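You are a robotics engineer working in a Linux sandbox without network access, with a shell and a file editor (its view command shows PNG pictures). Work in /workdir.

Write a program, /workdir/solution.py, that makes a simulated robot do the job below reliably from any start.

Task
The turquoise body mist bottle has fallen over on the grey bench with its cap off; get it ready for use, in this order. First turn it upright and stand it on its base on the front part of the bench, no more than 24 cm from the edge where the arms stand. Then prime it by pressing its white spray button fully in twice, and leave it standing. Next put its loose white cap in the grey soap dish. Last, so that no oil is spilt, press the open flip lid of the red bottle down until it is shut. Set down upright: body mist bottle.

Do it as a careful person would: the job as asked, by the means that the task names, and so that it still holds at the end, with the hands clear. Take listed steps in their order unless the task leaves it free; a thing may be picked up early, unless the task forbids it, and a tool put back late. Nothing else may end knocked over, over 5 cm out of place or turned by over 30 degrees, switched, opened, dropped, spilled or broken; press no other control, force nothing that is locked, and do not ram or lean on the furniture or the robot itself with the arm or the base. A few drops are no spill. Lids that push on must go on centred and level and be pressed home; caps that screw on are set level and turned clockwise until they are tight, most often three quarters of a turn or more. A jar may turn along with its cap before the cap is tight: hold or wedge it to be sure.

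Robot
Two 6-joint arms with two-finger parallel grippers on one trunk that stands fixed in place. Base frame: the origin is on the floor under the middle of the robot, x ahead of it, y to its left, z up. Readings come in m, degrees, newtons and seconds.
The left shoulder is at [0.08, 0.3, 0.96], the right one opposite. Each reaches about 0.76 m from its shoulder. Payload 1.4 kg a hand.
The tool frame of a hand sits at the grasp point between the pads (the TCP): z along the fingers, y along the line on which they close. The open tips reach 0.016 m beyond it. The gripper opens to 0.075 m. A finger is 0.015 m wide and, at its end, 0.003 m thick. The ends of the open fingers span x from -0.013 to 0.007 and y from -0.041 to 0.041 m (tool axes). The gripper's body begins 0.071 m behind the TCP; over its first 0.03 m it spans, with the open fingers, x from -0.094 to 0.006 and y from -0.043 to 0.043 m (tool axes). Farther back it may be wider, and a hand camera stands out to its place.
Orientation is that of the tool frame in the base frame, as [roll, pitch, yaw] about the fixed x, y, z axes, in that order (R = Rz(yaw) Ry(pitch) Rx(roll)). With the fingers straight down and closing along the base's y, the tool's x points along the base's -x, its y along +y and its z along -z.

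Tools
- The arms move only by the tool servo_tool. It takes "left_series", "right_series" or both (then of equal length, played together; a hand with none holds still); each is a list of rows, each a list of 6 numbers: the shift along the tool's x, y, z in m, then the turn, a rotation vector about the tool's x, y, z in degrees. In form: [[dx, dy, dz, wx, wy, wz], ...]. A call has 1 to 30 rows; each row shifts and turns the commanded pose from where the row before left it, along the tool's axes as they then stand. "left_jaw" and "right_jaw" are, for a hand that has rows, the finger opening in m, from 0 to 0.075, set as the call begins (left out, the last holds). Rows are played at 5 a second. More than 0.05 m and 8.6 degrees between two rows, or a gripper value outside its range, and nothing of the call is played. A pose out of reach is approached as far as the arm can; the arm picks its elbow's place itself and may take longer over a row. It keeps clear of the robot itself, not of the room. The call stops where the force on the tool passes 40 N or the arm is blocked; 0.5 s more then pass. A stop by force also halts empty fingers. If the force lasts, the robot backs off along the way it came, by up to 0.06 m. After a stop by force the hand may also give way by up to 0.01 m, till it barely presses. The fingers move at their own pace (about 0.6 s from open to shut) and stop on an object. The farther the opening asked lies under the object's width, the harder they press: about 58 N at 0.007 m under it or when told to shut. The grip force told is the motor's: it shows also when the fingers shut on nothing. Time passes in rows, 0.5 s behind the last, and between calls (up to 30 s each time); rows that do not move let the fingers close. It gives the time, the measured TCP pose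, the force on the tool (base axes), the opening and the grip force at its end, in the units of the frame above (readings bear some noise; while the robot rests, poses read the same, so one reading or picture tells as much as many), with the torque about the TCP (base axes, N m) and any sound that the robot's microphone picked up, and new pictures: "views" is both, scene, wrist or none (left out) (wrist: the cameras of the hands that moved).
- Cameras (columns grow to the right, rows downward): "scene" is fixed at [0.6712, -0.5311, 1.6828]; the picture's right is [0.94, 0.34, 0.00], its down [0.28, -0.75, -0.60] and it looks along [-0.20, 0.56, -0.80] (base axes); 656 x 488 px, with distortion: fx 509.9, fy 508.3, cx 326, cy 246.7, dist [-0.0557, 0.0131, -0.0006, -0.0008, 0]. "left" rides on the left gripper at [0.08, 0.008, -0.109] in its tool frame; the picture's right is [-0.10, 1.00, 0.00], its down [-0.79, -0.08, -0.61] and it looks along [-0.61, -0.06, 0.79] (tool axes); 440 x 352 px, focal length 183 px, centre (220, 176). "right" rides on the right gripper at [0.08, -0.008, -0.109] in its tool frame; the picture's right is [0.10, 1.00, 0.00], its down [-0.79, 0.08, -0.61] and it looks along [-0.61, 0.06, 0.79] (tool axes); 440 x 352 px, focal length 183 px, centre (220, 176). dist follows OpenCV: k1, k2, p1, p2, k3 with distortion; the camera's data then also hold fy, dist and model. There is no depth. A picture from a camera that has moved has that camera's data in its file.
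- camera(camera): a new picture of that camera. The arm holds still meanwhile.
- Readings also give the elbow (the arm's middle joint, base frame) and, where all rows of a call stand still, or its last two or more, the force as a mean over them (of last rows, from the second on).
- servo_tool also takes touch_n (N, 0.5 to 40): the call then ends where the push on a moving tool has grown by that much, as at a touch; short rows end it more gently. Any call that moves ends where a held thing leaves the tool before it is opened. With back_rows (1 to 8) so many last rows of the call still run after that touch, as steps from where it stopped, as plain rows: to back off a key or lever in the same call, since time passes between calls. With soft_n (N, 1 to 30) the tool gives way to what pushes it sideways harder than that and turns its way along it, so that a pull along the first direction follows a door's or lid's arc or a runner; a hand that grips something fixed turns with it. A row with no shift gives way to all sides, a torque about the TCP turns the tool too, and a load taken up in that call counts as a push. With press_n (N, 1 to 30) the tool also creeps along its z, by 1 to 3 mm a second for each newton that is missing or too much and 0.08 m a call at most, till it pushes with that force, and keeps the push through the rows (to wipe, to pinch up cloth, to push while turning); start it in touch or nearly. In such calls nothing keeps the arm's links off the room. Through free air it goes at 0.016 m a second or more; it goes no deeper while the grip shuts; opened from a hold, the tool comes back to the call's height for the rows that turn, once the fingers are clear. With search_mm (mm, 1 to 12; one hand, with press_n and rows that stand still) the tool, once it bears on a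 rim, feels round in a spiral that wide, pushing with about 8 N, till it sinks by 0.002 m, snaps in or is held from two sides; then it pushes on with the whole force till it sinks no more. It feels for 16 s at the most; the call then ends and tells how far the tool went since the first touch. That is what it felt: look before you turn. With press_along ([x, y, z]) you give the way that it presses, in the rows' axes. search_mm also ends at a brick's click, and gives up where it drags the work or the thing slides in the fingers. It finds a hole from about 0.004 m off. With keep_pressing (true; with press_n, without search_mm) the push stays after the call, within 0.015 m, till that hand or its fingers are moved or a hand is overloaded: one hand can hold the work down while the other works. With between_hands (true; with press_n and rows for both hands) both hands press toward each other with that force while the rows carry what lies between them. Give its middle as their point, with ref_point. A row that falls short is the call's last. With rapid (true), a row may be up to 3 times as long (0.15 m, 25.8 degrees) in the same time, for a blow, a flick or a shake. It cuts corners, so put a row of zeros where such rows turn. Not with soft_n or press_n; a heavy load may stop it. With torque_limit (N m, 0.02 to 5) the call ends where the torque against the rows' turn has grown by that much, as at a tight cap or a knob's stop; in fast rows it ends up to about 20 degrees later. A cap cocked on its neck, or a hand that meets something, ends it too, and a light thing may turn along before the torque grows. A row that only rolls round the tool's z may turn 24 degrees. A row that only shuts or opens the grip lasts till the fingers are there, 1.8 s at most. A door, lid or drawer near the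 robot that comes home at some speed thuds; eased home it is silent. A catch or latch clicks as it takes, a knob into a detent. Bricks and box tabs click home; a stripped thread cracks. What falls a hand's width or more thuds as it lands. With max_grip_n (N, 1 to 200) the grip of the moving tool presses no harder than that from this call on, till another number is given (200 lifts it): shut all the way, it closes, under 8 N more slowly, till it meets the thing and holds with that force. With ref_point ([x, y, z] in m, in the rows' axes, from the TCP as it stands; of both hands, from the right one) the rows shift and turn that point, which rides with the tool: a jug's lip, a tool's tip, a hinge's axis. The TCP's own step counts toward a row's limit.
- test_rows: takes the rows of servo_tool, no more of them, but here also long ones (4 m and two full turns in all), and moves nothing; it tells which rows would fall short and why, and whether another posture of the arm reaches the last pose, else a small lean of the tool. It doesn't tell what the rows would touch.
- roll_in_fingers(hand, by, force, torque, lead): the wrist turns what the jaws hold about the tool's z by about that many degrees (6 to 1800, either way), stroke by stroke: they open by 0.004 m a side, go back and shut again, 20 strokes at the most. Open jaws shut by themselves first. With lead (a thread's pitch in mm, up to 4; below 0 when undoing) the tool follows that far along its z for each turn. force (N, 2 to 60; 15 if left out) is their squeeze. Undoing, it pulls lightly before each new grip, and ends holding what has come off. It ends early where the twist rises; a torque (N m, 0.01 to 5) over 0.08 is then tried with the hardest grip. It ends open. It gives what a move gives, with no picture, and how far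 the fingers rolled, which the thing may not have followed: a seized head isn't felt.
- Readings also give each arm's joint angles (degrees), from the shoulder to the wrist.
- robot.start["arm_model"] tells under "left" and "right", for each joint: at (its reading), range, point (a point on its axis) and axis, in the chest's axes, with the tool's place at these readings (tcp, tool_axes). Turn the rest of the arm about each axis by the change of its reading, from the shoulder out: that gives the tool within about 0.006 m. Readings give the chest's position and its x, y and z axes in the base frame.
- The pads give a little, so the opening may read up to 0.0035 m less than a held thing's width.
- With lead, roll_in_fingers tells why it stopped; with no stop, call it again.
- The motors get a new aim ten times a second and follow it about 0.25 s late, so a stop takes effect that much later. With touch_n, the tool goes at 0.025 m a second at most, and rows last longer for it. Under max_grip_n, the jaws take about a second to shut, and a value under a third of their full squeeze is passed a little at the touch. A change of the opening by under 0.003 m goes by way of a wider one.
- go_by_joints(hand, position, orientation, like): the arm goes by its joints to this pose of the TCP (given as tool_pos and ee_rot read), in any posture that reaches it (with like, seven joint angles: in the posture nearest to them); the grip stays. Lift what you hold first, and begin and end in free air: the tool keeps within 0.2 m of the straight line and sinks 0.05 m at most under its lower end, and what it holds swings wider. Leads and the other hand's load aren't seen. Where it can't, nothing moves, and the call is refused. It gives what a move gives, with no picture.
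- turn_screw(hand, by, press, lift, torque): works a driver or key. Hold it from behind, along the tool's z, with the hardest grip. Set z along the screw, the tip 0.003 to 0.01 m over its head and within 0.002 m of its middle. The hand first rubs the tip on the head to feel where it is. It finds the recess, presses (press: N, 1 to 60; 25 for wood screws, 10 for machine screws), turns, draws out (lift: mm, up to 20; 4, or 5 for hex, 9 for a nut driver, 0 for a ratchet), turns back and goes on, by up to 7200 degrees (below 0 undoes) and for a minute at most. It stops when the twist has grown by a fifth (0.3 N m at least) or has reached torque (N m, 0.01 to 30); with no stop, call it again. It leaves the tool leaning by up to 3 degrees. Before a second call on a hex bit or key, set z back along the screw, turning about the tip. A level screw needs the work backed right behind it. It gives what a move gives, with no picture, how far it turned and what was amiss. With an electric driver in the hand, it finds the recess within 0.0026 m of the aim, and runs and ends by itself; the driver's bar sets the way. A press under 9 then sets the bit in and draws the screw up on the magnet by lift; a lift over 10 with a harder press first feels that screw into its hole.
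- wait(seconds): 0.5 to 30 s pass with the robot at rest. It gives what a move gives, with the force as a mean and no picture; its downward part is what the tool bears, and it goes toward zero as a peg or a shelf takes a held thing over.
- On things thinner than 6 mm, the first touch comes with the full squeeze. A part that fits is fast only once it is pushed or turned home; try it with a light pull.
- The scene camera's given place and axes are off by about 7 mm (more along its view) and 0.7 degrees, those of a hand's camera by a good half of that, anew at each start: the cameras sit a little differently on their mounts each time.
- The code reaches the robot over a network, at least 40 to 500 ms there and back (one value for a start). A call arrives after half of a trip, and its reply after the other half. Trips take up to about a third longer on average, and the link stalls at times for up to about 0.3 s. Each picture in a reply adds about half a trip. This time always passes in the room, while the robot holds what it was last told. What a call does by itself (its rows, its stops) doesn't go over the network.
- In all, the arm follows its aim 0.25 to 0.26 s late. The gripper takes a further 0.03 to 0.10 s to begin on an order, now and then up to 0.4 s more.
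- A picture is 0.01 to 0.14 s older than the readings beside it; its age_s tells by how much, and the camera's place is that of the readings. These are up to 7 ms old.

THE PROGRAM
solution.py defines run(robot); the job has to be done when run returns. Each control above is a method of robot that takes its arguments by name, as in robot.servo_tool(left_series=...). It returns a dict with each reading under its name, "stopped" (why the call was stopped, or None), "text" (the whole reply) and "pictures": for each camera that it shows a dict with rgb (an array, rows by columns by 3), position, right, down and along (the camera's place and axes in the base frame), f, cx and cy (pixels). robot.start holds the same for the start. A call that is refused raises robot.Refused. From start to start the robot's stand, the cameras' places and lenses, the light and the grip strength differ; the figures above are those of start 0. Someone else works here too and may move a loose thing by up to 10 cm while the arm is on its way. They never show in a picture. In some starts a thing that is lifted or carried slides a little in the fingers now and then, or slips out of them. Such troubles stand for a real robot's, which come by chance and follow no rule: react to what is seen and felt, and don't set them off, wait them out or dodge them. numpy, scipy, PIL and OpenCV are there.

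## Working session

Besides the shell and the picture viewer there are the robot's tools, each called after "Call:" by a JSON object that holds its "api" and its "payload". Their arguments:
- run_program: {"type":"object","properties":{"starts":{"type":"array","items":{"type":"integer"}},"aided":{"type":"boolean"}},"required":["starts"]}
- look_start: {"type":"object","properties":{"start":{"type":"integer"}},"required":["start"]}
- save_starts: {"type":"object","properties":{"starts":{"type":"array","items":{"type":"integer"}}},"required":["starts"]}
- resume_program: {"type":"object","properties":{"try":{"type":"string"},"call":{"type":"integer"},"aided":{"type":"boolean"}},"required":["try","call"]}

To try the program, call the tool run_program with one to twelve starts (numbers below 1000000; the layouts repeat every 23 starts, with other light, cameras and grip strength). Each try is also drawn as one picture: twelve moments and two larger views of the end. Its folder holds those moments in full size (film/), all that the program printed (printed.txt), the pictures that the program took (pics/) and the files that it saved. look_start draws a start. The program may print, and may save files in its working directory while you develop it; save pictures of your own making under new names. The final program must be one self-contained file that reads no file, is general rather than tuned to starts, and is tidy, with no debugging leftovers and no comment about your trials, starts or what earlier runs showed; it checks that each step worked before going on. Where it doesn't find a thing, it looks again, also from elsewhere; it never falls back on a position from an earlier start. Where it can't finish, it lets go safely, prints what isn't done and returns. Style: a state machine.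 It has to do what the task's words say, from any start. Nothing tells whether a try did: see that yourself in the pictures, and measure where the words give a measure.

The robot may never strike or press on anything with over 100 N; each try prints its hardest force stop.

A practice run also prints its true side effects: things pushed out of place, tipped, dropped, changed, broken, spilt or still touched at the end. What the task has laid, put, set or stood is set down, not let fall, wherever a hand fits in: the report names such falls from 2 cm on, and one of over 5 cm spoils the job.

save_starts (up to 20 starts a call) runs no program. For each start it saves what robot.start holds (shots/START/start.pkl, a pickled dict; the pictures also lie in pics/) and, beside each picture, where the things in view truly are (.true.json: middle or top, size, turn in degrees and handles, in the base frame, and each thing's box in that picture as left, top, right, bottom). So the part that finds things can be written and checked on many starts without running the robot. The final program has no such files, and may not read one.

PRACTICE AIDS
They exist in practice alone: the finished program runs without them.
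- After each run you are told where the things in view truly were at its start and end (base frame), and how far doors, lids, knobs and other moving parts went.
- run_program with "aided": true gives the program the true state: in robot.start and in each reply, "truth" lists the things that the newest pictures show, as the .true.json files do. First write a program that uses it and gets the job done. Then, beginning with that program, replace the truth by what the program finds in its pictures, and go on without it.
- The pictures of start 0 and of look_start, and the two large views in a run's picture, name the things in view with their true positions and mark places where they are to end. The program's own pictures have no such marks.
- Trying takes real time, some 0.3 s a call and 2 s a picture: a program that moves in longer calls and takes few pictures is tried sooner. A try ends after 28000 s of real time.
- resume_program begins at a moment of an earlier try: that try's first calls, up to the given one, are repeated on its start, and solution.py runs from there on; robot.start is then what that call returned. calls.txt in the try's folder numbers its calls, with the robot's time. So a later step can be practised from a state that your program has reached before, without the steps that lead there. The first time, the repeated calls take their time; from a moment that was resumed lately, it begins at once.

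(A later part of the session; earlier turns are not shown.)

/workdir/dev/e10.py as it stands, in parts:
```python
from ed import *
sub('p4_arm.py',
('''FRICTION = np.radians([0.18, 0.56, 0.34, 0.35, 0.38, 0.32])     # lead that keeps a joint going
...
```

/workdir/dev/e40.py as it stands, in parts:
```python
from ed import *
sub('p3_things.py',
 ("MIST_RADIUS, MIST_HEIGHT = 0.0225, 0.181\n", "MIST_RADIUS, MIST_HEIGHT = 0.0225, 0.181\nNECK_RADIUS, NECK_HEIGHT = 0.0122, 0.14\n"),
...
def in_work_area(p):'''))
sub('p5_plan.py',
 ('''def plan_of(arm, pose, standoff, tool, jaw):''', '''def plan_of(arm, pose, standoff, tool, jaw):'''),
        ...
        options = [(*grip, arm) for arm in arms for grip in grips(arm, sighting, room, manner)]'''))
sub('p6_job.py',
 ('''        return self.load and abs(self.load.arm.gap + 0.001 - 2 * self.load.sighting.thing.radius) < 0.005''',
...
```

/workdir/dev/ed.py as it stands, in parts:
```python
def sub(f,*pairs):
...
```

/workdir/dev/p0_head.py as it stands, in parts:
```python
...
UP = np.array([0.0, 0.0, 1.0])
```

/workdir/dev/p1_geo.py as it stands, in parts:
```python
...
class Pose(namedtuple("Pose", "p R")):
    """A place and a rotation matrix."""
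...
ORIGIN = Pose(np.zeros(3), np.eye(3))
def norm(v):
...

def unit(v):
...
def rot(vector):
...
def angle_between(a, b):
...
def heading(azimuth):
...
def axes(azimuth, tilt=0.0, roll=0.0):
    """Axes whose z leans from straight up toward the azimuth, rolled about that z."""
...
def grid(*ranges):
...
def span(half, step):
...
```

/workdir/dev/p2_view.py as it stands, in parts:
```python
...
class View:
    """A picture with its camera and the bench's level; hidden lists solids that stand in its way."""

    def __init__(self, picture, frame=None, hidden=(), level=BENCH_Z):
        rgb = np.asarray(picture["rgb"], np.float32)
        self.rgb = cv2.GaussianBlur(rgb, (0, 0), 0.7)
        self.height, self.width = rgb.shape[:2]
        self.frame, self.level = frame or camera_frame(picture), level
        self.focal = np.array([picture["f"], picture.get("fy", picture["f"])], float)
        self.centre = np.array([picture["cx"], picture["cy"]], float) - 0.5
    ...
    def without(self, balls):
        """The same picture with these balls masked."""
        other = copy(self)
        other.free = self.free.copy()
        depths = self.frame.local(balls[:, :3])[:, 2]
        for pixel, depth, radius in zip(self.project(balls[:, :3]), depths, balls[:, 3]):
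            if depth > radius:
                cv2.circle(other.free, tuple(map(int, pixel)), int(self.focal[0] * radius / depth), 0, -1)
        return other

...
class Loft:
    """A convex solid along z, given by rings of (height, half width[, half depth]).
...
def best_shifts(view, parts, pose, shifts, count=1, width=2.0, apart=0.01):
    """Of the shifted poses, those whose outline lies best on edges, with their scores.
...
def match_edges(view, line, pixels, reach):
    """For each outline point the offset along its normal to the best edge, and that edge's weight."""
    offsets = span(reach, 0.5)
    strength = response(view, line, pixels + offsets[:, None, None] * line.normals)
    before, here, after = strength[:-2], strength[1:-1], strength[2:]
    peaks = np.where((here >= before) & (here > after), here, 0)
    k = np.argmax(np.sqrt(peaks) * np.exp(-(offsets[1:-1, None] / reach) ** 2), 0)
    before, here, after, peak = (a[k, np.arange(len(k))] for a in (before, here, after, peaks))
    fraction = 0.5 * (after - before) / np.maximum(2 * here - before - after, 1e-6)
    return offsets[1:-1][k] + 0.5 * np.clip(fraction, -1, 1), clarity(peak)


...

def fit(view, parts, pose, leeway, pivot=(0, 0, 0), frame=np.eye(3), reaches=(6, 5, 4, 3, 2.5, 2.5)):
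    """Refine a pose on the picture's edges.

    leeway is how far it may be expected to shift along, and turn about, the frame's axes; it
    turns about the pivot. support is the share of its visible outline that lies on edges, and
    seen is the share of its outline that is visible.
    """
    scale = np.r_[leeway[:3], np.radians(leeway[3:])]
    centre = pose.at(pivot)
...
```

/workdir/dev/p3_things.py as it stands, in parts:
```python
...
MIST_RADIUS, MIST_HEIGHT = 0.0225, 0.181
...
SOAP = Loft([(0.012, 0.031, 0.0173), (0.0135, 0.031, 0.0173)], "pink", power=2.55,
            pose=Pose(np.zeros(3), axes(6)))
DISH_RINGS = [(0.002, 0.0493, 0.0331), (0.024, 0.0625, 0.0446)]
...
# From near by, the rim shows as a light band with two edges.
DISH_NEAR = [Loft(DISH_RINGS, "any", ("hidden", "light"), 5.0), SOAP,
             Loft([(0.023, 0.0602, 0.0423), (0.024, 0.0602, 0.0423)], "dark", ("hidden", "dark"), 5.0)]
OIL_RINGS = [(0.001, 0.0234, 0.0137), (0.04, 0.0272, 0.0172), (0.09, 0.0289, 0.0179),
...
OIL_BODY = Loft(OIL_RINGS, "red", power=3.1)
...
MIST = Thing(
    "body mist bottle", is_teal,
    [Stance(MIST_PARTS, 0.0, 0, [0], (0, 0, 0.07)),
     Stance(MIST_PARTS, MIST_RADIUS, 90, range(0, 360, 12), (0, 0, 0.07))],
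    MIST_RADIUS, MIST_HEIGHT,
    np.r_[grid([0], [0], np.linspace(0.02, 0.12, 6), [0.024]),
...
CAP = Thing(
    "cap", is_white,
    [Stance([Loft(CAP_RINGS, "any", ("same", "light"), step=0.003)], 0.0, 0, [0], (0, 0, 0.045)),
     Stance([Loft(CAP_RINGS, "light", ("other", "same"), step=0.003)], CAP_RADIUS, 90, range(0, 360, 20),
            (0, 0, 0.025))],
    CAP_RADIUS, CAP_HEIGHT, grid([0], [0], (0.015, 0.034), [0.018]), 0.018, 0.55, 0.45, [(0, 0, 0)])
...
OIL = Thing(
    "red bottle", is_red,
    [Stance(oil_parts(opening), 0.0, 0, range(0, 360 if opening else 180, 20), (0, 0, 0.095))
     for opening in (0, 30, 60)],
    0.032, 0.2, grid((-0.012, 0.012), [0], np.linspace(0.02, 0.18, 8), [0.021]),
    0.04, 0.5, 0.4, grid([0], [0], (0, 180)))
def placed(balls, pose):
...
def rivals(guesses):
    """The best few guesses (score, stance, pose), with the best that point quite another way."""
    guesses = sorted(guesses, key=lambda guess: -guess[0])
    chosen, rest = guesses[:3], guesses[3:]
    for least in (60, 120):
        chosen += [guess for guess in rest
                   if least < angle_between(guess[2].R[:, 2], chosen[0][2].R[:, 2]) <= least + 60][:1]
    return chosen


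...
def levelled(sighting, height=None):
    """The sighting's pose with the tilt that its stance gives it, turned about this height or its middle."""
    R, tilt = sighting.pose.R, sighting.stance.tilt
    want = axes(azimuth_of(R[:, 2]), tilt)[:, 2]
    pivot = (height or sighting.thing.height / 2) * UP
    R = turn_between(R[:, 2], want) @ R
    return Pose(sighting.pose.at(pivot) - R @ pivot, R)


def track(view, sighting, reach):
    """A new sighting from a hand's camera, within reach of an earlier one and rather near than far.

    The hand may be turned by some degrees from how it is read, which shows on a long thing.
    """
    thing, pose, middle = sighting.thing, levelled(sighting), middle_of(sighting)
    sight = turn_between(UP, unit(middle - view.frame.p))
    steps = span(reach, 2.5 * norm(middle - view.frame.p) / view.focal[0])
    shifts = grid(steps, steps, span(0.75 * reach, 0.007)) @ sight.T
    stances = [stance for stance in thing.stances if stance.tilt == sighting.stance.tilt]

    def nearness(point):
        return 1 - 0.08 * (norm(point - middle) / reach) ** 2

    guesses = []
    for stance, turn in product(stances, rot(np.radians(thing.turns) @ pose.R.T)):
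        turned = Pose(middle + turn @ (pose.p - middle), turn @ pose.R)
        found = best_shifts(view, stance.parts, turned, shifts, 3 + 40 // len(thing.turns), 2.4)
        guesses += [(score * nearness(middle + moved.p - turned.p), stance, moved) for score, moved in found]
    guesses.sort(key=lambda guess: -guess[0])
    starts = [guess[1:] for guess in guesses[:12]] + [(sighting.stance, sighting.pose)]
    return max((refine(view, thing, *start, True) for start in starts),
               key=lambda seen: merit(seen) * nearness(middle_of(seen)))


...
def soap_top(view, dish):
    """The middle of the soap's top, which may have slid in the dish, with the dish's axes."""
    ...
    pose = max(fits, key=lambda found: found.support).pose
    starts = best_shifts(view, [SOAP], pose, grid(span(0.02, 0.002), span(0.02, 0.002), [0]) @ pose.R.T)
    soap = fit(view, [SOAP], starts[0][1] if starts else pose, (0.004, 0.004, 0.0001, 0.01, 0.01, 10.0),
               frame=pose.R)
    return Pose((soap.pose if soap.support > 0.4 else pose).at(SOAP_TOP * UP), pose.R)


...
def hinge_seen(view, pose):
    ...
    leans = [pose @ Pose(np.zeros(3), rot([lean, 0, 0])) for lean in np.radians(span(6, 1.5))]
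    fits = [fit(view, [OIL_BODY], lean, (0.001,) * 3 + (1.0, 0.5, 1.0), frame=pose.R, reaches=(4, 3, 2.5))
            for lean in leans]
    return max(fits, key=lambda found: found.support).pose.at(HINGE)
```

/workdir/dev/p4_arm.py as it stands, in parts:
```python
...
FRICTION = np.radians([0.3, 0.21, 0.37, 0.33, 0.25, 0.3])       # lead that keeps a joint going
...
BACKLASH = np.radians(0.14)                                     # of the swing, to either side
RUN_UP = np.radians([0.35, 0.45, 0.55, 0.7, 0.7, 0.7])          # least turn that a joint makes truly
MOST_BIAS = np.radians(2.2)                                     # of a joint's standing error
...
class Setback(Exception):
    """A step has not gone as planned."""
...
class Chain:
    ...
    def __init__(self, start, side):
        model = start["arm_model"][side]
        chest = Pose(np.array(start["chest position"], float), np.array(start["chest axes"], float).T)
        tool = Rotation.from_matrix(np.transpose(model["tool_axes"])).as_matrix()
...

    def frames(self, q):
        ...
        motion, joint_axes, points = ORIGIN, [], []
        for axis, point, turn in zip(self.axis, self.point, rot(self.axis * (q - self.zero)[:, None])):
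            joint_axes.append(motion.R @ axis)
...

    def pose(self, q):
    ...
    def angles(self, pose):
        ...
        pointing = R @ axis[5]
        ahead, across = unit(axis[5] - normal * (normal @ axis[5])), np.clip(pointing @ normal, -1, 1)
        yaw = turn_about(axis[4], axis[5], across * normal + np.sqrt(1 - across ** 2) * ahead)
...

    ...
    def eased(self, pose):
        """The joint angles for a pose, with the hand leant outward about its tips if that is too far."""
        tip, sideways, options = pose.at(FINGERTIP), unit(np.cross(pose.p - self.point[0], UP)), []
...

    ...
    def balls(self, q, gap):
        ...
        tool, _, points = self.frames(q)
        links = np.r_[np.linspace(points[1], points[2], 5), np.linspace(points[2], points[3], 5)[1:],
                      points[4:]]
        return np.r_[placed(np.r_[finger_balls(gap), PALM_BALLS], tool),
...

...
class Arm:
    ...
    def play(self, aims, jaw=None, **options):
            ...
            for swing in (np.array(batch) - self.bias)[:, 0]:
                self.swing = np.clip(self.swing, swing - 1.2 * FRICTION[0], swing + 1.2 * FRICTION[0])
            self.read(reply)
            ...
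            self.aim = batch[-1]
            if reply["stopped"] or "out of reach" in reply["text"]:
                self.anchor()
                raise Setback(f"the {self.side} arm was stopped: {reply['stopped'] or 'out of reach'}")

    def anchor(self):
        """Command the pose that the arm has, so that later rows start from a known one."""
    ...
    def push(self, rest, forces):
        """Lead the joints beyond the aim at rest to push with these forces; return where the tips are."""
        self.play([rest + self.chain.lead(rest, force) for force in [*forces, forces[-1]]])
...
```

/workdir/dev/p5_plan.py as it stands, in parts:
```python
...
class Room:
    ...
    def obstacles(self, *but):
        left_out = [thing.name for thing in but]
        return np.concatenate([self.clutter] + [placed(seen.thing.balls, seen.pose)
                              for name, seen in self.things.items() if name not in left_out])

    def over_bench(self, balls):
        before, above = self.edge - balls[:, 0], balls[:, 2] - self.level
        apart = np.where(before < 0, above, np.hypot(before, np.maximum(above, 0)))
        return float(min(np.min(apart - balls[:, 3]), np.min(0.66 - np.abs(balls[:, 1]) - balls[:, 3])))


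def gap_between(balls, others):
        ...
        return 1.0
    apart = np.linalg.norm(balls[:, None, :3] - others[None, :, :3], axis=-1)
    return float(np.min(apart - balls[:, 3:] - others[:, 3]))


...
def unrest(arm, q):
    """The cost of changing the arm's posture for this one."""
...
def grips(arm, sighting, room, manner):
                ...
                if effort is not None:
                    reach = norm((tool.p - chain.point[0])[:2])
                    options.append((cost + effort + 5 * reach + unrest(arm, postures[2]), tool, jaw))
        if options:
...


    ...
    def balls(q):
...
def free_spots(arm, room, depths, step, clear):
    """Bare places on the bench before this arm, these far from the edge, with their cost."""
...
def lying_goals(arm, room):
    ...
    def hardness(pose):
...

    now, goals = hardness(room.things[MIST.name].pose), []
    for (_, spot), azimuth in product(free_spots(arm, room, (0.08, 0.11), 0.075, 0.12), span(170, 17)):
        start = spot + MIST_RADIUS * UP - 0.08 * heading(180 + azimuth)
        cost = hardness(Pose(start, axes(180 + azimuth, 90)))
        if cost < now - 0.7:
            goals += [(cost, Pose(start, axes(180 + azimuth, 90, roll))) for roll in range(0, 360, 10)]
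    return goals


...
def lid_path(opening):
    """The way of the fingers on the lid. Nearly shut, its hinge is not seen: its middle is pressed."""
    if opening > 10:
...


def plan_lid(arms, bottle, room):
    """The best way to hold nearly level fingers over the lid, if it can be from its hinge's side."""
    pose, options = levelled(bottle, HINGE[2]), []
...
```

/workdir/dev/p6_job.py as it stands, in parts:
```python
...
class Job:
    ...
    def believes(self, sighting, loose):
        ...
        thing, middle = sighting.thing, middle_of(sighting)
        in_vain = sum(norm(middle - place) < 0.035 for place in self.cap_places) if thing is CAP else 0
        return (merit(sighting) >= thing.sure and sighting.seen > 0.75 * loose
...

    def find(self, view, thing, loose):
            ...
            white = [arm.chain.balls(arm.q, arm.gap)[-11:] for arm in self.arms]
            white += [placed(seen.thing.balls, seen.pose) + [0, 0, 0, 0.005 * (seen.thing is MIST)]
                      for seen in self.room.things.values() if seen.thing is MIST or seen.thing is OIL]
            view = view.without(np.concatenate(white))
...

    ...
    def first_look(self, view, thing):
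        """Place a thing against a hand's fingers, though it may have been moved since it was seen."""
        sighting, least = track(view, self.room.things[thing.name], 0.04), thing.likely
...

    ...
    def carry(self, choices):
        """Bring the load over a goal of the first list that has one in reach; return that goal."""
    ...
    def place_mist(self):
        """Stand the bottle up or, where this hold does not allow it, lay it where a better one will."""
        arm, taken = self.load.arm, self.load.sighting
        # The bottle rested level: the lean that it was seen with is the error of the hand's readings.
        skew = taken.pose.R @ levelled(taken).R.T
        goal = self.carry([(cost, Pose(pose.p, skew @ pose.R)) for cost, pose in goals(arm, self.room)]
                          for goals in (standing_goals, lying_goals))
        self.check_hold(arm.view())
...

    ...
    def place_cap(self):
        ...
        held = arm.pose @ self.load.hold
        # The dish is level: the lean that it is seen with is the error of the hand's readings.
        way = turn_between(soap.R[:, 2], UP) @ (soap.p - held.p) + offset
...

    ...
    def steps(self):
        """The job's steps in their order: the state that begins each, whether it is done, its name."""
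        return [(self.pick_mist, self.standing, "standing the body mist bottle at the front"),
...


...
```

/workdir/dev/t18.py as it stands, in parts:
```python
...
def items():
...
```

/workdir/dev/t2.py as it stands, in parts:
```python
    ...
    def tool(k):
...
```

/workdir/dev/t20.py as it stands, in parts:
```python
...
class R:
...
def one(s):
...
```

```bash
cd /workdir/dev; cat > e41.py <<'E'
from ed import *
sub('p2_view.py',
 ('"""A picture with its camera and the bench\'s level; hidden lists solids that stand in its way."""',
  '"""A picture with its camera and the bench\'s level; hidden lists solids that are in its way."""'),
 ('''                cv2.circle(other.free, tuple(map(int, pixel)), int(self.focal[0] * radius / depth), 0, -1)''',
  '''                size = int(self.focal[0] * radius / depth)
                cv2.circle(other.free, tuple(map(int, pixel)), size, 0, -1)'''),
 ('"""For each outline point the offset along its normal to the best edge, and that edge\'s weight."""',
  '"""For each outline point the offset along its normal to the best edge, and its weight."""'),
 ('frame=np.eye(3), reaches=(6, 5, 4, 3, 2.5, 2.5)):', 'frame=ORIGIN.R, reaches=(6, 5, 4, 3, 2.5, 2.5)):'))
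sub('p3_things.py',
 ('''DISH_NEAR = [Loft(DISH_RINGS, "any", ("hidden", "light"), 5.0), SOAP,
             Loft([(0.023, 0.0602, 0.0423), (0.024, 0.0602, 0.0423)], "dark", ("hidden", "dark"), 5.0)]''',
  '''INNER_RIM = [(0.023, 0.0602, 0.0423), (0.024, 0.0602, 0.0423)]
DISH_NEAR = [Loft(DISH_RINGS, "any", ("hidden", "light"), 5.0), SOAP,
             Loft(INNER_RIM, "dark", ("hidden", "dark"), 5.0)]'''),
 ('''CAP_RADIUS, 90, range(0, 360, 20),
            (0, 0, 0.025))],''', '''CAP_RADIUS, 90,
            range(0, 360, 20), (0, 0, 0.025))],'''),
 ('''    for least in (60, 120):
        chosen += [guess for guess in rest
                   if least < angle_between(guess[2].R[:, 2], chosen[0][2].R[:, 2]) <= least + 60][:1]''',
  '''    for least in (60, 120):
        turns = [angle_between(guess[2].R[:, 2], chosen[0][2].R[:, 2]) for guess in rest]
        chosen += [guess for guess, turn in zip(rest, turns) if least < turn <= least + 60][:1]'''),
 ('"""The sighting\'s pose with the tilt that its stance gives it, turned about this height or its middle."""',
  '"""The sighting\'s pose, turned about this height or its middle to the tilt of its stance."""'),
 ('''        guesses += [(score * nearness(middle + moved.p - turned.p), stance, moved) for score, moved in found]''',
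  '''        guesses += [(score * nearness(middle + moved.p - turned.p), stance, moved)
                    for score, moved in found]'''),
 ('''    starts = best_shifts(view, [SOAP], pose, grid(span(0.02, 0.002), span(0.02, 0.002), [0]) @ pose.R.T)
    soap = fit(view, [SOAP], starts[0][1] if starts else pose, (0.004, 0.004, 0.0001, 0.01, 0.01, 10.0),
               frame=pose.R)''',
  '''    slides = grid(span(0.02, 0.002), span(0.02, 0.002), [0]) @ pose.R.T
    starts = best_shifts(view, [SOAP], pose, slides)
    soap = fit(view, [SOAP], starts[0][1] if starts else pose,
               (0.004, 0.004, 0.0001, 0.01, 0.01, 10.0), frame=pose.R)'''),
 ('''    fits = [fit(view, [OIL_BODY], lean, (0.001,) * 3 + (1.0, 0.5, 1.0), frame=pose.R, reaches=(4, 3, 2.5))
            for lean in leans]''',
  '''    leeway = (0.001, 0.001, 0.001, 1.0, 0.5, 1.0)
    fits = [fit(view, [OIL_BODY], lean, leeway, frame=pose.R, reaches=(4, 3, 2.5))
            for lean in leans]'''))
sub('p4_arm.py',
 ("# least turn that a joint makes truly", "# least turn that is made truly"),
 ('''        chest = Pose(np.array(start["chest position"], float), np.array(start["chest axes"], float).T)''',
  '''        chest = Pose(np.array(start["chest position"], float), np.transpose(start["chest axes"]))'''),
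 ('''        for axis, point, turn in zip(self.axis, self.point, rot(self.axis * (q - self.zero)[:, None])):''',
  '''        turns = rot(self.axis * (q - self.zero)[:, None])
        for axis, point, turn in zip(self.axis, self.point, turns):'''),
 ('''        ahead, across = unit(axis[5] - normal * (normal @ axis[5])), np.clip(pointing @ normal, -1, 1)''',
  '''        ahead = unit(axis[5] - normal * (normal @ axis[5]))
        across = np.clip(pointing @ normal, -1, 1)'''),
 ('"""The joint angles for a pose, with the hand leant outward about its tips if that is too far."""',
  '"""The joint angles for a pose; if it is too far, the hand leans outward about its tips."""'),
 ('''        links = np.r_[np.linspace(points[1], points[2], 5), np.linspace(points[2], points[3], 5)[1:],
                      points[4:]]''',
  '''        links = np.r_[np.linspace(points[1], points[2], 5),
                      np.linspace(points[2], points[3], 5)[1:], points[4:]]'''),
 ('''                self.swing = np.clip(self.swing, swing - 1.2 * FRICTION[0], swing + 1.2 * FRICTION[0])''',
  '''                self.swing = swing + np.clip(self.swing - swing, -SWING_LAG, SWING_LAG)'''),
 ('''RUN_UP = ''', '''SWING_LAG = 1.2 * FRICTION[0]                                   # by which it trails its aim
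RUN_UP = '''),
 ('''            if reply["stopped"] or "out of reach" in reply["text"]:
                self.anchor()
                raise Setback(f"the {self.side} arm was stopped: {reply['stopped'] or 'out of reach'}")''',
  '''            if reply["stopped"] or "out of reach" in reply["text"]:
                self.anchor()
                raise Setback(reply["stopped"] or f"the {self.side} arm's aim was out of reach")'''),
 ('"""Lead the joints beyond the aim at rest to push with these forces; return where the tips are."""',
  '"""Lead the joints beyond their aim at rest, for these forces; tell where the tips are."""'))
sub('p5_plan.py',
 ('''    def over_bench(self, balls):
        before, above = self.edge - balls[:, 0], balls[:, 2] - self.level
        apart = np.where(before < 0, above, np.hypot(before, np.maximum(above, 0)))
        return float(min(np.min(apart - balls[:, 3]), np.min(0.66 - np.abs(balls[:, 1]) - balls[:, 3])))''',
  '''    def over_bench(self, balls):
        """How far these balls keep from the bench and from the walls at its sides."""
        before, above = self.edge - balls[:, 0], balls[:, 2] - self.level
        from_bench = np.where(before < 0, above, np.hypot(before, np.maximum(above, 0)))
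        return float(np.min(np.minimum(from_bench, 0.66 - np.abs(balls[:, 1])) - balls[:, 3]))'''),
 ('''    apart = np.linalg.norm(balls[:, None, :3] - others[None, :, :3], axis=-1)
    return float(np.min(apart - balls[:, 3:] - others[:, 3]))''',
  '''    distances = np.linalg.norm(balls[:, None, :3] - others[None, :, :3], axis=-1)
    return float(np.min(distances - balls[:, 3:] - others[:, 3]))'''),
 ('''                    reach = norm((tool.p - chain.point[0])[:2])
                    options.append((cost + effort + 5 * reach + unrest(arm, postures[2]), tool, jaw))''',
  '''                    effort += 5 * norm((tool.p - chain.point[0])[:2]) + unrest(arm, postures[2])
                    options.append((cost + effort, tool, jaw))'''),
 ('''    for (_, spot), azimuth in product(free_spots(arm, room, (0.08, 0.11), 0.075, 0.12), span(170, 17)):
        start = spot + MIST_RADIUS * UP - 0.08 * heading(180 + azimuth)
        cost = hardness(Pose(start, axes(180 + azimuth, 90)))
        if cost < now - 0.7:
            goals += [(cost, Pose(start, axes(180 + azimuth, 90, roll))) for roll in range(0, 360, 10)]''',
  '''    spots = free_spots(arm, room, (0.08, 0.11), 0.075, 0.12)
    for (_, spot), azimuth in product(spots, 180 + span(170, 17)):
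        start = spot + MIST_RADIUS * UP - 0.08 * heading(azimuth)
        cost = hardness(Pose(start, axes(azimuth, 90)))
        if cost < now - 0.7:
            goals += [(cost, Pose(start, axes(azimuth, 90, roll))) for roll in range(0, 360, 10)]'''),
 ('"""The way of the fingers on the lid. Nearly shut, its hinge is not seen: its middle is pressed."""',
  '"""The way of the fingers on the lid: along its arc or, if it is nearly shut, straight down."""'),
 ('"""The best way to hold nearly level fingers over the lid, if it can be from its hinge\'s side."""',
  '"""The best way to hold nearly level fingers over the lid, rather from its hinge\'s side."""'),
 ('''        return np.concatenate([self.clutter] + [placed(seen.thing.balls, seen.pose)
                              for name, seen in self.things.items() if name not in left_out])''',
  '''        things = [seen for name, seen in self.things.items() if name not in left_out]
        return np.concatenate([self.clutter, *(placed(s.thing.balls, s.pose) for s in things)])'''))
sub('p6_job.py',
 ('''        in_vain = sum(norm(middle - place) < 0.035 for place in self.cap_places) if thing is CAP else 0''',
  '''        in_vain = sum(thing is CAP and norm(middle - place) < 0.035 for place in self.cap_places)'''),
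 ('''            white += [placed(seen.thing.balls, seen.pose) + [0, 0, 0, 0.005 * (seen.thing is MIST)]
                      for seen in self.room.things.values() if seen.thing is MIST or seen.thing is OIL]''',
  '''            white += [placed(seen.thing.balls, seen.pose) + [0, 0, 0, 0.005 * (seen.thing is MIST)]
                      for name, seen in self.room.things.items() if name in (MIST.name, OIL.name)]'''),
 ('"""Place a thing against a hand\'s fingers, though it may have been moved since it was seen."""',
  '"""Place a thing against a hand\'s fingers; it may have been moved since it was seen."""'),
 ('"""Stand the bottle up or, where this hold does not allow it, lay it where a better one will."""',
  '"""Stand the bottle up or, if this hold does not allow it, lay it ready for a better one."""'),
 ("# The bottle rested level: the lean that it was seen with is the error of the hand's readings.",
  "# The bottle rested level: the lean that it was seen with is the hand's own error."),
 ("# The dish is level: the lean that it is seen with is the error of the hand's readings.",
  "# The dish is level: the lean that it is seen with is the hand's own error."),
 ('''        goal = self.carry([(cost, Pose(pose.p, skew @ pose.R)) for cost, pose in goals(arm, self.room)]
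                          for goals in (standing_goals, lying_goals))''',
  '''        goal = self.carry([(cost, Pose(p, skew @ R)) for cost, (p, R) in goals(arm, self.room)]
                          for goals in (standing_goals, lying_goals))'''),
 ('"""The job\'s steps in their order: the state that begins each, whether it is done, its name."""',
  '"""The job\'s steps in order: the state that begins each, whether it is done, its name."""'))
E
python3 e41.py;  awk 'length>100{print FILENAME":"FNR":"length": "$0}' p[0-9]_*.py; ./mk.sh; python3 t20.py 0 6 | tail -8
```

```text
   spray cap [   0.62    -0.11     0.874 -180.   ] [   0.62    -0.11     0.874 -180.   ]
   soap dish [   0.72    -0.2      0.862 -180.   ] [   0.72    -0.2      0.862 -180.   ]
   hair oil bottle [ 0.72  -0.01   0.932  0.   ] [ 0.72  -0.01   0.932  0.   ]
2 edge 0.47800000000000015 0.48600000000000015
   body mist bottle [  0.549   0.23    0.872 -90.   ] [  0.549   0.23    0.872 -90.   ]
   spray cap [   0.57    -0.11     0.874 -180.   ] [   0.57    -0.11     0.874 -180.   ]
   soap dish [   0.67    -0.2      0.862 -180.   ] [   0.67    -0.2      0.862 -180.   ]
   hair oil bottle [ 0.67  -0.01   0.932  0.   ] [ 0.67  -0.01   0.932  0.   ]
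```

Call:
{"api": "run_program", "payload": {"starts": [65,66,67,68,69,70,71,72,73,74,75,76], "aided": true}}

```text
start 65: the program ran to its end; ended at 249 s after 109 calls; force stops 0; side effects: none; picture: runs/036_start65/film.png
truly, at the start (base frame, m): body mist bottle middle [0.599, 0.23, 0.872], turned -90.0 degrees; bench front top [0.648, 0.0, 0.85], turned -180.0 degrees; body mist spray button middle [0.506, 0.23, 0.872], slid to -0.0 (shut 0.0, open 0.005); spray cap middle [0.62, -0.11, 0.874], turned -180.0 degrees; soap dish middle [0.72, -0.2, 0.862], turned -180.0 degrees; hair oil flip lid middle [0.72, 0.003, 1.031], turned to 60.0 degrees (shut 0.0, open 150.0); soap sliver middle [0.72, -0.2, 0.863], turned -174.0 degrees; hair oil bottle middle [0.72, -0.01, 0.932], turned 0.0 degrees
truly, at the end (base frame, m): body mist bottle middle [0.595, 0.33, 0.931], turned 151.0 degrees; bench front top [0.648, 0.0, 0.85], turned -180.0 degrees; body mist spray button middle [0.595, 0.33, 1.024], slid to -0.0 (shut 0.0, open 0.005); spray cap middle [0.721, -0.198, 0.89], turned 179.0 degrees; soap dish middle [0.72, -0.2, 0.862], turned 180.0 degrees; hair oil flip lid middle [0.72, -0.01, 1.02], turned to -0.0 degrees (shut 0.0, open 150.0); soap sliver middle [0.721, -0.2, 0.863], turned -174.0 degrees
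truly, parts that move: body mist spray button slides from 0 (shut) to 5 (open) mm: -0 at the start, -0 to 5 on the way, -0 at the end; hair oil flip lid turns from 0 (shut) to 150 (open) degrees: 60 at the start, -0 to 60 on the way, -0 at the end; top bench drawer slides from 0 (shut) to 475 (open) mm: -0 at the start, -0 to -0 on the way, -0 at the end; second bench drawer slides from 0 (shut) to 475 (open) mm: 0 at the start, 0 to 0 on the way, 0 at the end; conditioner pump slides from 0 (shut) to 14 (open) mm: -0 at the start, -0 to -0 on the way, -0 at the end
The job is done.

start 66: the program ran to its end; ended at 256 s after 107 calls; force stops 0; side effects: none; picture: runs/036_start66/film.png
truly, at the start (base frame, m): body mist bottle middle [0.549, 0.23, 0.872], turned -90.0 degrees; bench front top [0.598, 0.0, 0.85], turned -180.0 degrees; body mist spray button middle [0.456, 0.23, 0.872], slid to -0.0 (shut 0.0, open 0.005); spray cap middle [0.57, -0.11, 0.874], turned -180.0 degrees; soap dish middle [0.67, -0.2, 0.862], turned -180.0 degrees; hair oil flip lid middle [0.67, 0.003, 1.031], turned to 60.0 degrees (shut 0.0, open 150.0); soap sliver middle [0.67, -0.2, 0.863], turned -174.0 degrees; hair oil bottle middle [0.67, -0.01, 0.932], turned 0.0 degrees; top bench drawer middle [0.727, 0.502, 0.729], slid to -0.0 (shut 0.0, open 0.475)
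truly, at the end (base frame, m): body mist bottle middle [0.541, 0.326, 0.931], turned 150.0 degrees; bench front top [0.598, 0.0, 0.85], turned -180.0 degrees; body mist spray button middle [0.541, 0.326, 1.024], slid to -0.0 (shut 0.0, open 0.005); spray cap middle [0.674, -0.202, 0.89], turned 159.0 degrees; soap dish middle [0.67, -0.2, 0.862], turned -180.0 degrees; hair oil flip lid middle [0.67, -0.01, 1.02], turned to -0.0 degrees (shut 0.0, open 150.0); soap sliver middle [0.673, -0.199, 0.863], turned -174.0 degrees
truly, parts that move: body mist spray button slides from 0 (shut) to 5 (open) mm: -0 at the start, -0 to 5 on the way, -0 at the end; hair oil flip lid turns from 0 (shut) to 150 (open) degrees: 60 at the start, -0 to 60 on the way, -0 at the end; top bench drawer slides from 0 (shut) to 475 (open) mm: -0 at the start, -0 to -0 on the way, -0 at the end; second bench drawer slides from 0 (shut) to 475 (open) mm: 0 at the start, 0 to 0 on the way, 0 at the end; conditioner pump slides from 0 (shut) to 14 (open) mm: -0 at the start, -0 to -0 on the way, -0 at the end; left bench cupboard door turns from 0 (shut) to 108 (open) degrees: 0 at the start, 0 to 0 on the way, 0 at the end
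The job is done.

start 67: the program ran to its end; ended at 224 s after 107 calls; force stops 0; side effects: none; picture: runs/036_start67/film.png
truly, at the start (base frame, m): body mist bottle middle [0.549, 0.23, 0.872], turned -90.0 degrees; bench front top [0.598, 0.0, 0.85], turned -180.0 degrees; body mist spray button middle [0.456, 0.23, 0.872], slid to -0.0 (shut 0.0, open 0.005); spray cap middle [0.57, -0.11, 0.874], turned -180.0 degrees; soap dish middle [0.67, -0.2, 0.862], turned -180.0 degrees; hair oil flip lid middle [0.67, 0.003, 1.031], turned to 60.0 degrees (shut 0.0, open 150.0); soap sliver middle [0.67, -0.2, 0.863], turned -174.0 degrees; hair oil bottle middle [0.67, -0.01, 0.932], turned 0.0 degrees; top bench drawer middle [0.727, 0.502, 0.729], slid to -0.0 (shut 0.0, open 0.475)
truly, at the end (base frame, m): body mist bottle middle [0.539, 0.333, 0.931], turned 14.0 degrees; bench front top [0.598, 0.0, 0.85], turned -180.0 degrees; body mist spray button middle [0.539, 0.333, 1.024], slid to -0.0 (shut 0.0, open 0.005); spray cap middle [0.676, -0.192, 0.89], turned 168.0 degrees; soap dish middle [0.67, -0.2, 0.862], turned -180.0 degrees; hair oil flip lid middle [0.67, -0.01, 1.02], turned to -0.0 degrees (shut 0.0, open 150.0); soap sliver middle [0.673, -0.2, 0.863], turned -174.0 degrees
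truly, parts that move: body mist spray button slides from 0 (shut) to 5 (open) mm: -0 at the start, -0 to 5 on the way, -0 at the end; hair oil flip lid turns from 0 (shut) to 150 (open) degrees: 60 at the start, -0 to 60 on the way, -0 at the end; top bench drawer slides from 0 (shut) to 475 (open) mm: -0 at the start, -0 to -0 on the way, -0 at the end; second bench drawer slides from 0 (shut) to 475 (open) mm: 0 at the start, 0 to 0 on the way, 0 at the end; conditioner pump slides from 0 (shut) to 14 (open) mm: -0 at the start, -0 to -0 on the way, -0 at the end; left bench cupboard door turns from 0 (shut) to 108 (open) degrees: 0 at the start, 0 to 0 on the way, 0 at the end
The job is done.

start 68: the program ran to its end; ended at 228 s after 105 calls; force stops 0; side effects: none; picture: runs/036_start68/film.png
truly, at the start (base frame, m): body mist bottle middle [0.549, 0.23, 0.872], turned -90.0 degrees; bench front top [0.598, 0.0, 0.85], turned -180.0 degrees; body mist spray button middle [0.456, 0.23, 0.872], slid to -0.0 (shut 0.0, open 0.005); spray cap middle [0.57, -0.11, 0.874], turned -180.0 degrees; soap dish middle [0.67, -0.2, 0.862], turned -180.0 degrees; hair oil flip lid middle [0.67, 0.003, 1.031], turned to 60.0 degrees (shut 0.0, open 150.0); soap sliver middle [0.67, -0.2, 0.863], turned -174.0 degrees; hair oil bottle middle [0.67, -0.01, 0.932], turned 0.0 degrees; top bench drawer middle [0.727, 0.502, 0.729], slid to -0.0 (shut 0.0, open 0.475)
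truly, at the end (base frame, m): body mist bottle middle [0.543, 0.273, 0.931], turned 11.0 degrees; bench front top [0.598, 0.0, 0.85], turned -180.0 degrees; body mist spray button middle [0.543, 0.273, 1.024], slid to -0.0 (shut 0.0, open 0.005); spray cap middle [0.677, -0.195, 0.89], turned 179.0 degrees; soap dish middle [0.67, -0.2, 0.862], turned -180.0 degrees; hair oil flip lid middle [0.67, -0.01, 1.02], turned to -0.0 degrees (shut 0.0, open 150.0); soap sliver middle [0.675, -0.199, 0.863], turned -174.0 degrees
truly, parts that move: body mist spray button slides from 0 (shut) to 5 (open) mm: -0 at the start, -0 to 5 on the way, -0 at the end; hair oil flip lid turns from 0 (shut) to 150 (open) degrees: 60 at the start, -0 to 60 on the way, -0 at the end; top bench drawer slides from 0 (shut) to 475 (open) mm: -0 at the start, -0 to -0 on the way, -0 at the end; second bench drawer slides from 0 (shut) to 475 (open) mm: 0 at the start, 0 to 0 on the way, 0 at the end; conditioner pump slides from 0 (shut) to 14 (open) mm: -0 at the start, -0 to -0 on the way, -0 at the end
The job is done.

start 69: the program ran to its end; ended at 234 s after 104 calls; force stops 0; side effects: none; picture: runs/036_start69/film.png
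truly, at the start (base frame, m): body mist bottle middle [0.549, 0.18, 0.872], turned -90.0 degrees; bench front top [0.598, -0.05, 0.85], turned -180.0 degrees; body mist spray button middle [0.456, 0.18, 0.872], slid to -0.0 (shut 0.0, open 0.005); spray cap middle [0.57, -0.16, 0.874], turned -180.0 degrees; soap dish middle [0.67, -0.25, 0.862], turned -180.0 degrees; hair oil flip lid middle [0.67, -0.047, 1.031], turned to 60.0 degrees (shut 0.0, open 150.0); soap sliver middle [0.67, -0.25, 0.863], turned -174.0 degrees; hair oil bottle middle [0.67, -0.06, 0.932], turned 0.0 degrees; top bench drawer middle [0.727, 0.452, 0.729], slid to -0.0 (shut 0.0, open 0.475); rolled towel middle [0.619, -0.385, 0.513], turned -87.0 degrees
truly, at the end (base frame, m): body mist bottle middle [0.542, 0.272, 0.931], turned 13.0 degrees; bench front top [0.598, -0.05, 0.85], turned -180.0 degrees; body mist spray button middle [0.542, 0.272, 1.024], slid to -0.0 (shut 0.0, open 0.005); spray cap middle [0.672, -0.252, 0.89], turned 170.0 degrees; soap dish middle [0.67, -0.25, 0.862], turned -180.0 degrees; hair oil flip lid middle [0.67, -0.06, 1.02], turned to -0.0 degrees (shut 0.0, open 150.0); soap sliver middle [0.673, -0.25, 0.863], turned -174.0 degrees; hair oil bottle middle [0.67, -0.06, 0.932], turned 0.0 degrees
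truly, parts that move: body mist spray button slides from 0 (shut) to 5 (open) mm: -0 at the start, -0 to 5 on the way, -0 at the end; hair oil flip lid turns from 0 (shut) to 150 (open) degrees: 60 at the start, -0 to 60 on the way, -0 at the end; top bench drawer slides from 0 (shut) to 475 (open) mm: -0 at the start, -0 to -0 on the way, -0 at the end; second bench drawer slides from 0 (shut) to 475 (open) mm: 0 at the start, 0 to 0 on the way, 0 at the end; conditioner pump slides from 0 (shut) to 14 (open) mm: -0 at the start, -0 to -0 on the way, -0 at the end; left bench cupboard door turns from 0 (shut) to 108 (open) degrees: 0 at the start, 0 to 0 on the way, 0 at the end
The job is done.

start 70: the program ran to its end; ended at 440 s after 140 calls; force stops 0; side effects: none; picture: runs/036_start70/film.png
truly, at the start (base frame, m): body mist bottle middle [0.599, 0.23, 0.872], turned -90.0 degrees; bench front top [0.648, 0.0, 0.85], turned -180.0 degrees; body mist spray button middle [0.506, 0.23, 0.872], slid to -0.0 (shut 0.0, open 0.005); spray cap middle [0.62, -0.11, 0.874], turned -180.0 degrees; soap dish middle [0.72, -0.2, 0.862], turned -180.0 degrees; hair oil flip lid middle [0.72, 0.003, 1.031], turned to 60.0 degrees (shut 0.0, open 150.0); soap sliver middle [0.72, -0.2, 0.863], turned -174.0 degrees; hair oil bottle middle [0.72, -0.01, 0.932], turned 0.0 degrees
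truly, at the end (base frame, m): body mist bottle middle [0.585, 0.331, 0.931], turned 151.0 degrees; bench front top [0.648, 0.0, 0.85], turned -180.0 degrees; body mist spray button middle [0.585, 0.331, 1.024], slid to -0.0 (shut 0.0, open 0.005); spray cap middle [0.724, -0.197, 0.89], turned 180.0 degrees; soap dish middle [0.72, -0.2, 0.862], turned 180.0 degrees; hair oil flip lid middle [0.72, 0.003, 1.031], turned to 60.0 degrees (shut 0.0, open 150.0); soap sliver middle [0.726, -0.199, 0.863], turned -174.0 degrees
truly, parts that move: body mist spray button slides from 0 (shut) to 5 (open) mm: -0 at the start, -0 to 5 on the way, -0 at the end; hair oil flip lid turns from 0 (shut) to 150 (open) degrees: 60 at the start, 60 to 60 on the way, 60 at the end; top bench drawer slides from 0 (shut) to 475 (open) mm: -0 at the start, -0 to -0 on the way, -0 at the end; second bench drawer slides from 0 (shut) to 475 (open) mm: 0 at the start, 0 to 0 on the way, 0 at the end; conditioner pump slides from 0 (shut) to 14 (open) mm: -0 at the start, -0 to -0 on the way, -0 at the end; left bench cupboard door turns from 0 (shut) to 108 (open) degrees: 0 at the start, 0 to 0 on the way, 0 at the end
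shut_lid: the red bottle is not where it was seen
shut_lid: the red bottle is not where it was seen
shut_lid: the red bottle is not where it was seen
shut_lid: the red bottle is not where it was seen
shut_lid: the red bottle is not where it was seen
shut_lid: the red bottle is not where it was seen
shut_lid: the red bottle is not where it was seen
Not done: shutting the red bottle's lid.

start 71: the program ran to its end; ended at 244 s after 107 calls; force stops 0; side effects: none; picture: runs/036_start71/film.png
truly, at the start (base frame, m): body mist bottle middle [0.549, 0.23, 0.872], turned -90.0 degrees; bench front top [0.598, 0.0, 0.85], turned -180.0 degrees; body mist spray button middle [0.456, 0.23, 0.872], slid to -0.0 (shut 0.0, open 0.005); spray cap middle [0.57, -0.11, 0.874], turned -180.0 degrees; soap dish middle [0.67, -0.2, 0.862], turned -180.0 degrees; hair oil flip lid middle [0.67, 0.003, 1.031], turned to 60.0 degrees (shut 0.0, open 150.0); soap sliver middle [0.67, -0.2, 0.863], turned -174.0 degrees; hair oil bottle middle [0.67, -0.01, 0.932], turned 0.0 degrees; top bench drawer middle [0.727, 0.502, 0.729], slid to -0.0 (shut 0.0, open 0.475)
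truly, at the end (base frame, m): body mist bottle middle [0.542, 0.274, 0.931], turned 176.0 degrees; bench front top [0.598, 0.0, 0.85], turned -180.0 degrees; body mist spray button middle [0.542, 0.274, 1.024], slid to -0.0 (shut 0.0, open 0.005); spray cap middle [0.672, -0.194, 0.89], turned 180.0 degrees; soap dish middle [0.67, -0.2, 0.862], turned 180.0 degrees; hair oil flip lid middle [0.67, -0.01, 1.02], turned to -0.0 degrees (shut 0.0, open 150.0); soap sliver middle [0.674, -0.199, 0.863], turned -174.0 degrees
truly, parts that move: body mist spray button slides from 0 (shut) to 5 (open) mm: -0 at the start, -0 to 5 on the way, -0 at the end; hair oil flip lid turns from 0 (shut) to 150 (open) degrees: 60 at the start, -0 to 60 on the way, -0 at the end; top bench drawer slides from 0 (shut) to 475 (open) mm: -0 at the start, -0 to -0 on the way, -0 at the end; second bench drawer slides from 0 (shut) to 475 (open) mm: 0 at the start, 0 to 0 on the way, 0 at the end; conditioner pump slides from 0 (shut) to 14 (open) mm: -0 at the start, -0 to -0 on the way, -0 at the end
The job is done.

start 72: the program ran to its end; ended at 296 s after 118 calls; force stops 0; side effects: none; picture: runs/036_start72/film.png
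truly, at the start (base frame, m): body mist bottle middle [0.549, 0.18, 0.872], turned -90.0 degrees; bench front top [0.598, -0.05, 0.85], turned -180.0 degrees; body mist spray button middle [0.456, 0.18, 0.872], slid to -0.0 (shut 0.0, open 0.005); spray cap middle [0.57, -0.16, 0.874], turned -180.0 degrees; soap dish middle [0.67, -0.25, 0.862], turned -180.0 degrees; hair oil flip lid middle [0.67, -0.047, 1.031], turned to 60.0 degrees (shut 0.0, open 150.0); soap sliver middle [0.67, -0.25, 0.863], turned -174.0 degrees; hair oil bottle middle [0.67, -0.06, 0.932], turned 0.0 degrees; top bench drawer middle [0.727, 0.452, 0.729], slid to -0.0 (shut 0.0, open 0.475); rolled towel middle [0.619, -0.385, 0.513], turned -87.0 degrees
truly, at the end (base frame, m): body mist bottle middle [0.543, 0.27, 0.931], turned 12.0 degrees; bench front top [0.598, -0.05, 0.85], turned -180.0 degrees; body mist spray button middle [0.543, 0.27, 1.024], slid to -0.0 (shut 0.0, open 0.005); spray cap middle [0.673, -0.247, 0.89], turned 169.0 degrees; soap dish middle [0.67, -0.25, 0.862], turned 180.0 degrees; hair oil flip lid middle [0.67, -0.06, 1.02], turned to -0.0 degrees (shut 0.0, open 150.0); soap sliver middle [0.673, -0.25, 0.863], turned -174.0 degrees; hair oil bottle middle [0.67, -0.06, 0.932], turned 0.0 degrees
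truly, parts that move: body mist spray button slides from 0 (shut) to 5 (open) mm: -0 at the start, -0 to 5 on the way, -0 at the end; hair oil flip lid turns from 0 (shut) to 150 (open) degrees: 60 at the start, -0 to 60 on the way, -0 at the end; top bench drawer slides from 0 (shut) to 475 (open) mm: -0 at the start, -0 to -0 on the way, -0 at the end; second bench drawer slides from 0 (shut) to 475 (open) mm: 0 at the start, 0 to 0 on the way, 0 at the end; conditioner pump slides from 0 (shut) to 14 (open) mm: -0 at the start, -0 to -0 on the way, -0 at the end; left bench cupboard door turns from 0 (shut) to 108 (open) degrees: 0 at the start, 0 to 0 on the way, 0 at the end
The job is done.

start 73: the program ran to its end; ended at 257 s after 110 calls; force stops 0; side effects: none; picture: runs/036_start73/film.png
truly, at the start (base frame, m): body mist bottle middle [0.599, 0.23, 0.872], turned -90.0 degrees; bench front top [0.648, 0.0, 0.85], turned -180.0 degrees; body mist spray button middle [0.506, 0.23, 0.872], slid to -0.0 (shut 0.0, open 0.005); spray cap middle [0.62, -0.11, 0.874], turned -180.0 degrees; soap dish middle [0.72, -0.2, 0.862], turned -180.0 degrees; hair oil flip lid middle [0.72, 0.003, 1.031], turned to 60.0 degrees (shut 0.0, open 150.0); soap sliver middle [0.72, -0.2, 0.863], turned -174.0 degrees; hair oil bottle middle [0.72, -0.01, 0.932], turned 0.0 degrees
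truly, at the end (base frame, m): body mist bottle middle [0.588, 0.244, 0.931], turned 9.0 degrees; bench front top [0.648, 0.0, 0.85], turned -180.0 degrees; body mist spray button middle [0.588, 0.244, 1.024], slid to -0.0 (shut 0.0, open 0.005); spray cap middle [0.729, -0.196, 0.89], turned -180.0 degrees; soap dish middle [0.72, -0.2, 0.862], turned 180.0 degrees; hair oil flip lid middle [0.72, -0.01, 1.02], turned to -0.0 degrees (shut 0.0, open 150.0); soap sliver middle [0.725, -0.199, 0.863], turned -174.0 degrees
truly, parts that move: body mist spray button slides from 0 (shut) to 5 (open) mm: -0 at the start, -0 to 5 on the way, -0 at the end; hair oil flip lid turns from 0 (shut) to 150 (open) degrees: 60 at the start, -0 to 60 on the way, -0 at the end; top bench drawer slides from 0 (shut) to 475 (open) mm: -0 at the start, -0 to -0 on the way, -0 at the end; second bench drawer slides from 0 (shut) to 475 (open) mm: 0 at the start, 0 to 0 on the way, 0 at the end; conditioner pump slides from 0 (shut) to 14 (open) mm: -0 at the start, -0 to -0 on the way, -0 at the end
The job is done.

start 74: the program ran to its end; ended at 262 s after 108 calls; force stops 0; side effects: none; picture: runs/036_start74/film.png
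truly, at the start (base frame, m): body mist bottle middle [0.549, 0.23, 0.872], turned -90.0 degrees; bench front top [0.598, 0.0, 0.85], turned -180.0 degrees; body mist spray button middle [0.456, 0.23, 0.872], slid to -0.0 (shut 0.0, open 0.005); spray cap middle [0.57, -0.11, 0.874], turned -180.0 degrees; soap dish middle [0.67, -0.2, 0.862], turned -180.0 degrees; hair oil flip lid middle [0.67, 0.003, 1.031], turned to 60.0 degrees (shut 0.0, open 150.0); soap sliver middle [0.67, -0.2, 0.863], turned -174.0 degrees; hair oil bottle middle [0.67, -0.01, 0.932], turned 0.0 degrees; top bench drawer middle [0.727, 0.502, 0.729], slid to -0.0 (shut 0.0, open 0.475)
truly, at the end (base frame, m): body mist bottle middle [0.538, 0.269, 0.931], turned 12.0 degrees; bench front top [0.598, 0.0, 0.85], turned -180.0 degrees; body mist spray button middle [0.538, 0.269, 1.024], slid to -0.0 (shut 0.0, open 0.005); spray cap middle [0.673, -0.201, 0.89], turned 169.0 degrees; soap dish middle [0.67, -0.2, 0.862], turned -180.0 degrees; hair oil flip lid middle [0.67, -0.01, 1.02], turned to -0.0 degrees (shut 0.0, open 150.0); soap sliver middle [0.674, -0.199, 0.863], turned -174.0 degrees
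truly, parts that move: body mist spray button slides from 0 (shut) to 5 (open) mm: -0 at the start, -0 to 5 on the way, -0 at the end; hair oil flip lid turns from 0 (shut) to 150 (open) degrees: 60 at the start, -0 to 60 on the way, -0 at the end; top bench drawer slides from 0 (shut) to 475 (open) mm: -0 at the start, -0 to -0 on the way, -0 at the end; second bench drawer slides from 0 (shut) to 475 (open) mm: 0 at the start, 0 to 0 on the way, 0 at the end; conditioner pump slides from 0 (shut) to 14 (open) mm: -0 at the start, -0 to -0 on the way, -0 at the end; left bench cupboard door turns from 0 (shut) to 108 (open) degrees: 0 at the start, 0 to 0 on the way, 0 at the end
The job is done.

start 75: the program ran to its end; ended at 226 s after 106 calls; force stops 0; side effects: none; picture: runs/036_start75/film.png
truly, at the start (base frame, m): body mist bottle middle [0.549, 0.18, 0.872], turned -90.0 degrees; bench front top [0.598, -0.05, 0.85], turned -180.0 degrees; body mist spray button middle [0.456, 0.18, 0.872], slid to -0.0 (shut 0.0, open 0.005); spray cap middle [0.57, -0.16, 0.874], turned -180.0 degrees; soap dish middle [0.67, -0.25, 0.862], turned -180.0 degrees; hair oil flip lid middle [0.67, -0.047, 1.031], turned to 60.0 degrees (shut 0.0, open 150.0); soap sliver middle [0.67, -0.25, 0.863], turned -174.0 degrees; hair oil bottle middle [0.67, -0.06, 0.932], turned 0.0 degrees; top bench drawer middle [0.727, 0.452, 0.729], slid to -0.0 (shut 0.0, open 0.475); rolled towel middle [0.619, -0.385, 0.513], turned -87.0 degrees
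truly, at the end (base frame, m): body mist bottle middle [0.539, 0.267, 0.931], turned 11.0 degrees; bench front top [0.598, -0.05, 0.85], turned -180.0 degrees; body mist spray button middle [0.539, 0.267, 1.024], slid to -0.0 (shut 0.0, open 0.005); spray cap middle [0.674, -0.248, 0.89], turned 172.0 degrees; soap dish middle [0.67, -0.25, 0.862], turned 180.0 degrees; hair oil flip lid middle [0.67, -0.06, 1.02], turned to -0.0 degrees (shut 0.0, open 150.0); soap sliver middle [0.673, -0.25, 0.863], turned -174.0 degrees; hair oil bottle middle [0.67, -0.06, 0.932], turned 0.0 degrees
truly, parts that move: body mist spray button slides from 0 (shut) to 5 (open) mm: -0 at the start, -0 to 5 on the way, -0 at the end; hair oil flip lid turns from 0 (shut) to 150 (open) degrees: 60 at the start, -0 to 60 on the way, -0 at the end; top bench drawer slides from 0 (shut) to 475 (open) mm: -0 at the start, -0 to -0 on the way, -0 at the end; second bench drawer slides from 0 (shut) to 475 (open) mm: 0 at the start, 0 to 0 on the way, 0 at the end; conditioner pump slides from 0 (shut) to 14 (open) mm: -0 at the start, -0 to -0 on the way, -0 at the end; left bench cupboard door turns from 0 (shut) to 108 (open) degrees: 0 at the start, 0 to 0 on the way, 0 at the end
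The job is done.

start 76: the program ran to its end; ended at 271 s after 106 calls; force stops 0; side effects: none; picture: runs/036_start76/film.png
truly, at the start (base frame, m): body mist bottle middle [0.599, 0.23, 0.872], turned -90.0 degrees; bench front top [0.648, 0.0, 0.85], turned -180.0 degrees; body mist spray button middle [0.506, 0.23, 0.872], slid to -0.0 (shut 0.0, open 0.005); spray cap middle [0.62, -0.11, 0.874], turned -180.0 degrees; soap dish middle [0.72, -0.2, 0.862], turned -180.0 degrees; hair oil flip lid middle [0.72, 0.003, 1.031], turned to 60.0 degrees (shut 0.0, open 150.0); soap sliver middle [0.72, -0.2, 0.863], turned -174.0 degrees; hair oil bottle middle [0.72, -0.01, 0.932], turned 0.0 degrees
truly, at the end (base frame, m): body mist bottle middle [0.589, 0.337, 0.931], turned 151.0 degrees; bench front top [0.648, 0.0, 0.85], turned -180.0 degrees; body mist spray button middle [0.589, 0.337, 1.024], slid to -0.0 (shut 0.0, open 0.005); spray cap middle [0.729, -0.198, 0.89], turned 177.0 degrees; soap dish middle [0.72, -0.2, 0.862], turned -180.0 degrees; hair oil flip lid middle [0.72, -0.01, 1.02], turned to -0.0 degrees (shut 0.0, open 150.0); soap sliver middle [0.722, -0.2, 0.863], turned -174.0 degrees
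truly, parts that move: body mist spray button slides from 0 (shut) to 5 (open) mm: -0 at the start, -0 to 5 on the way, -0 at the end; hair oil flip lid turns from 0 (shut) to 150 (open) degrees: 60 at the start, -0 to 60 on the way, -0 at the end; top bench drawer slides from 0 (shut) to 475 (open) mm: -0 at the start, -0 to -0 on the way, -0 at the end; second bench drawer slides from 0 (shut) to 475 (open) mm: 0 at the start, 0 to 0 on the way, 0 at the end; conditioner pump slides from 0 (shut) to 14 (open) mm: -0 at the start, -0 to -0 on the way, -0 at the end; left bench cupboard door turns from 0 (shut) to 108 (open) degrees: 0 at the start, 0 to 0 on the way, 0 at the end
The job is done.
```

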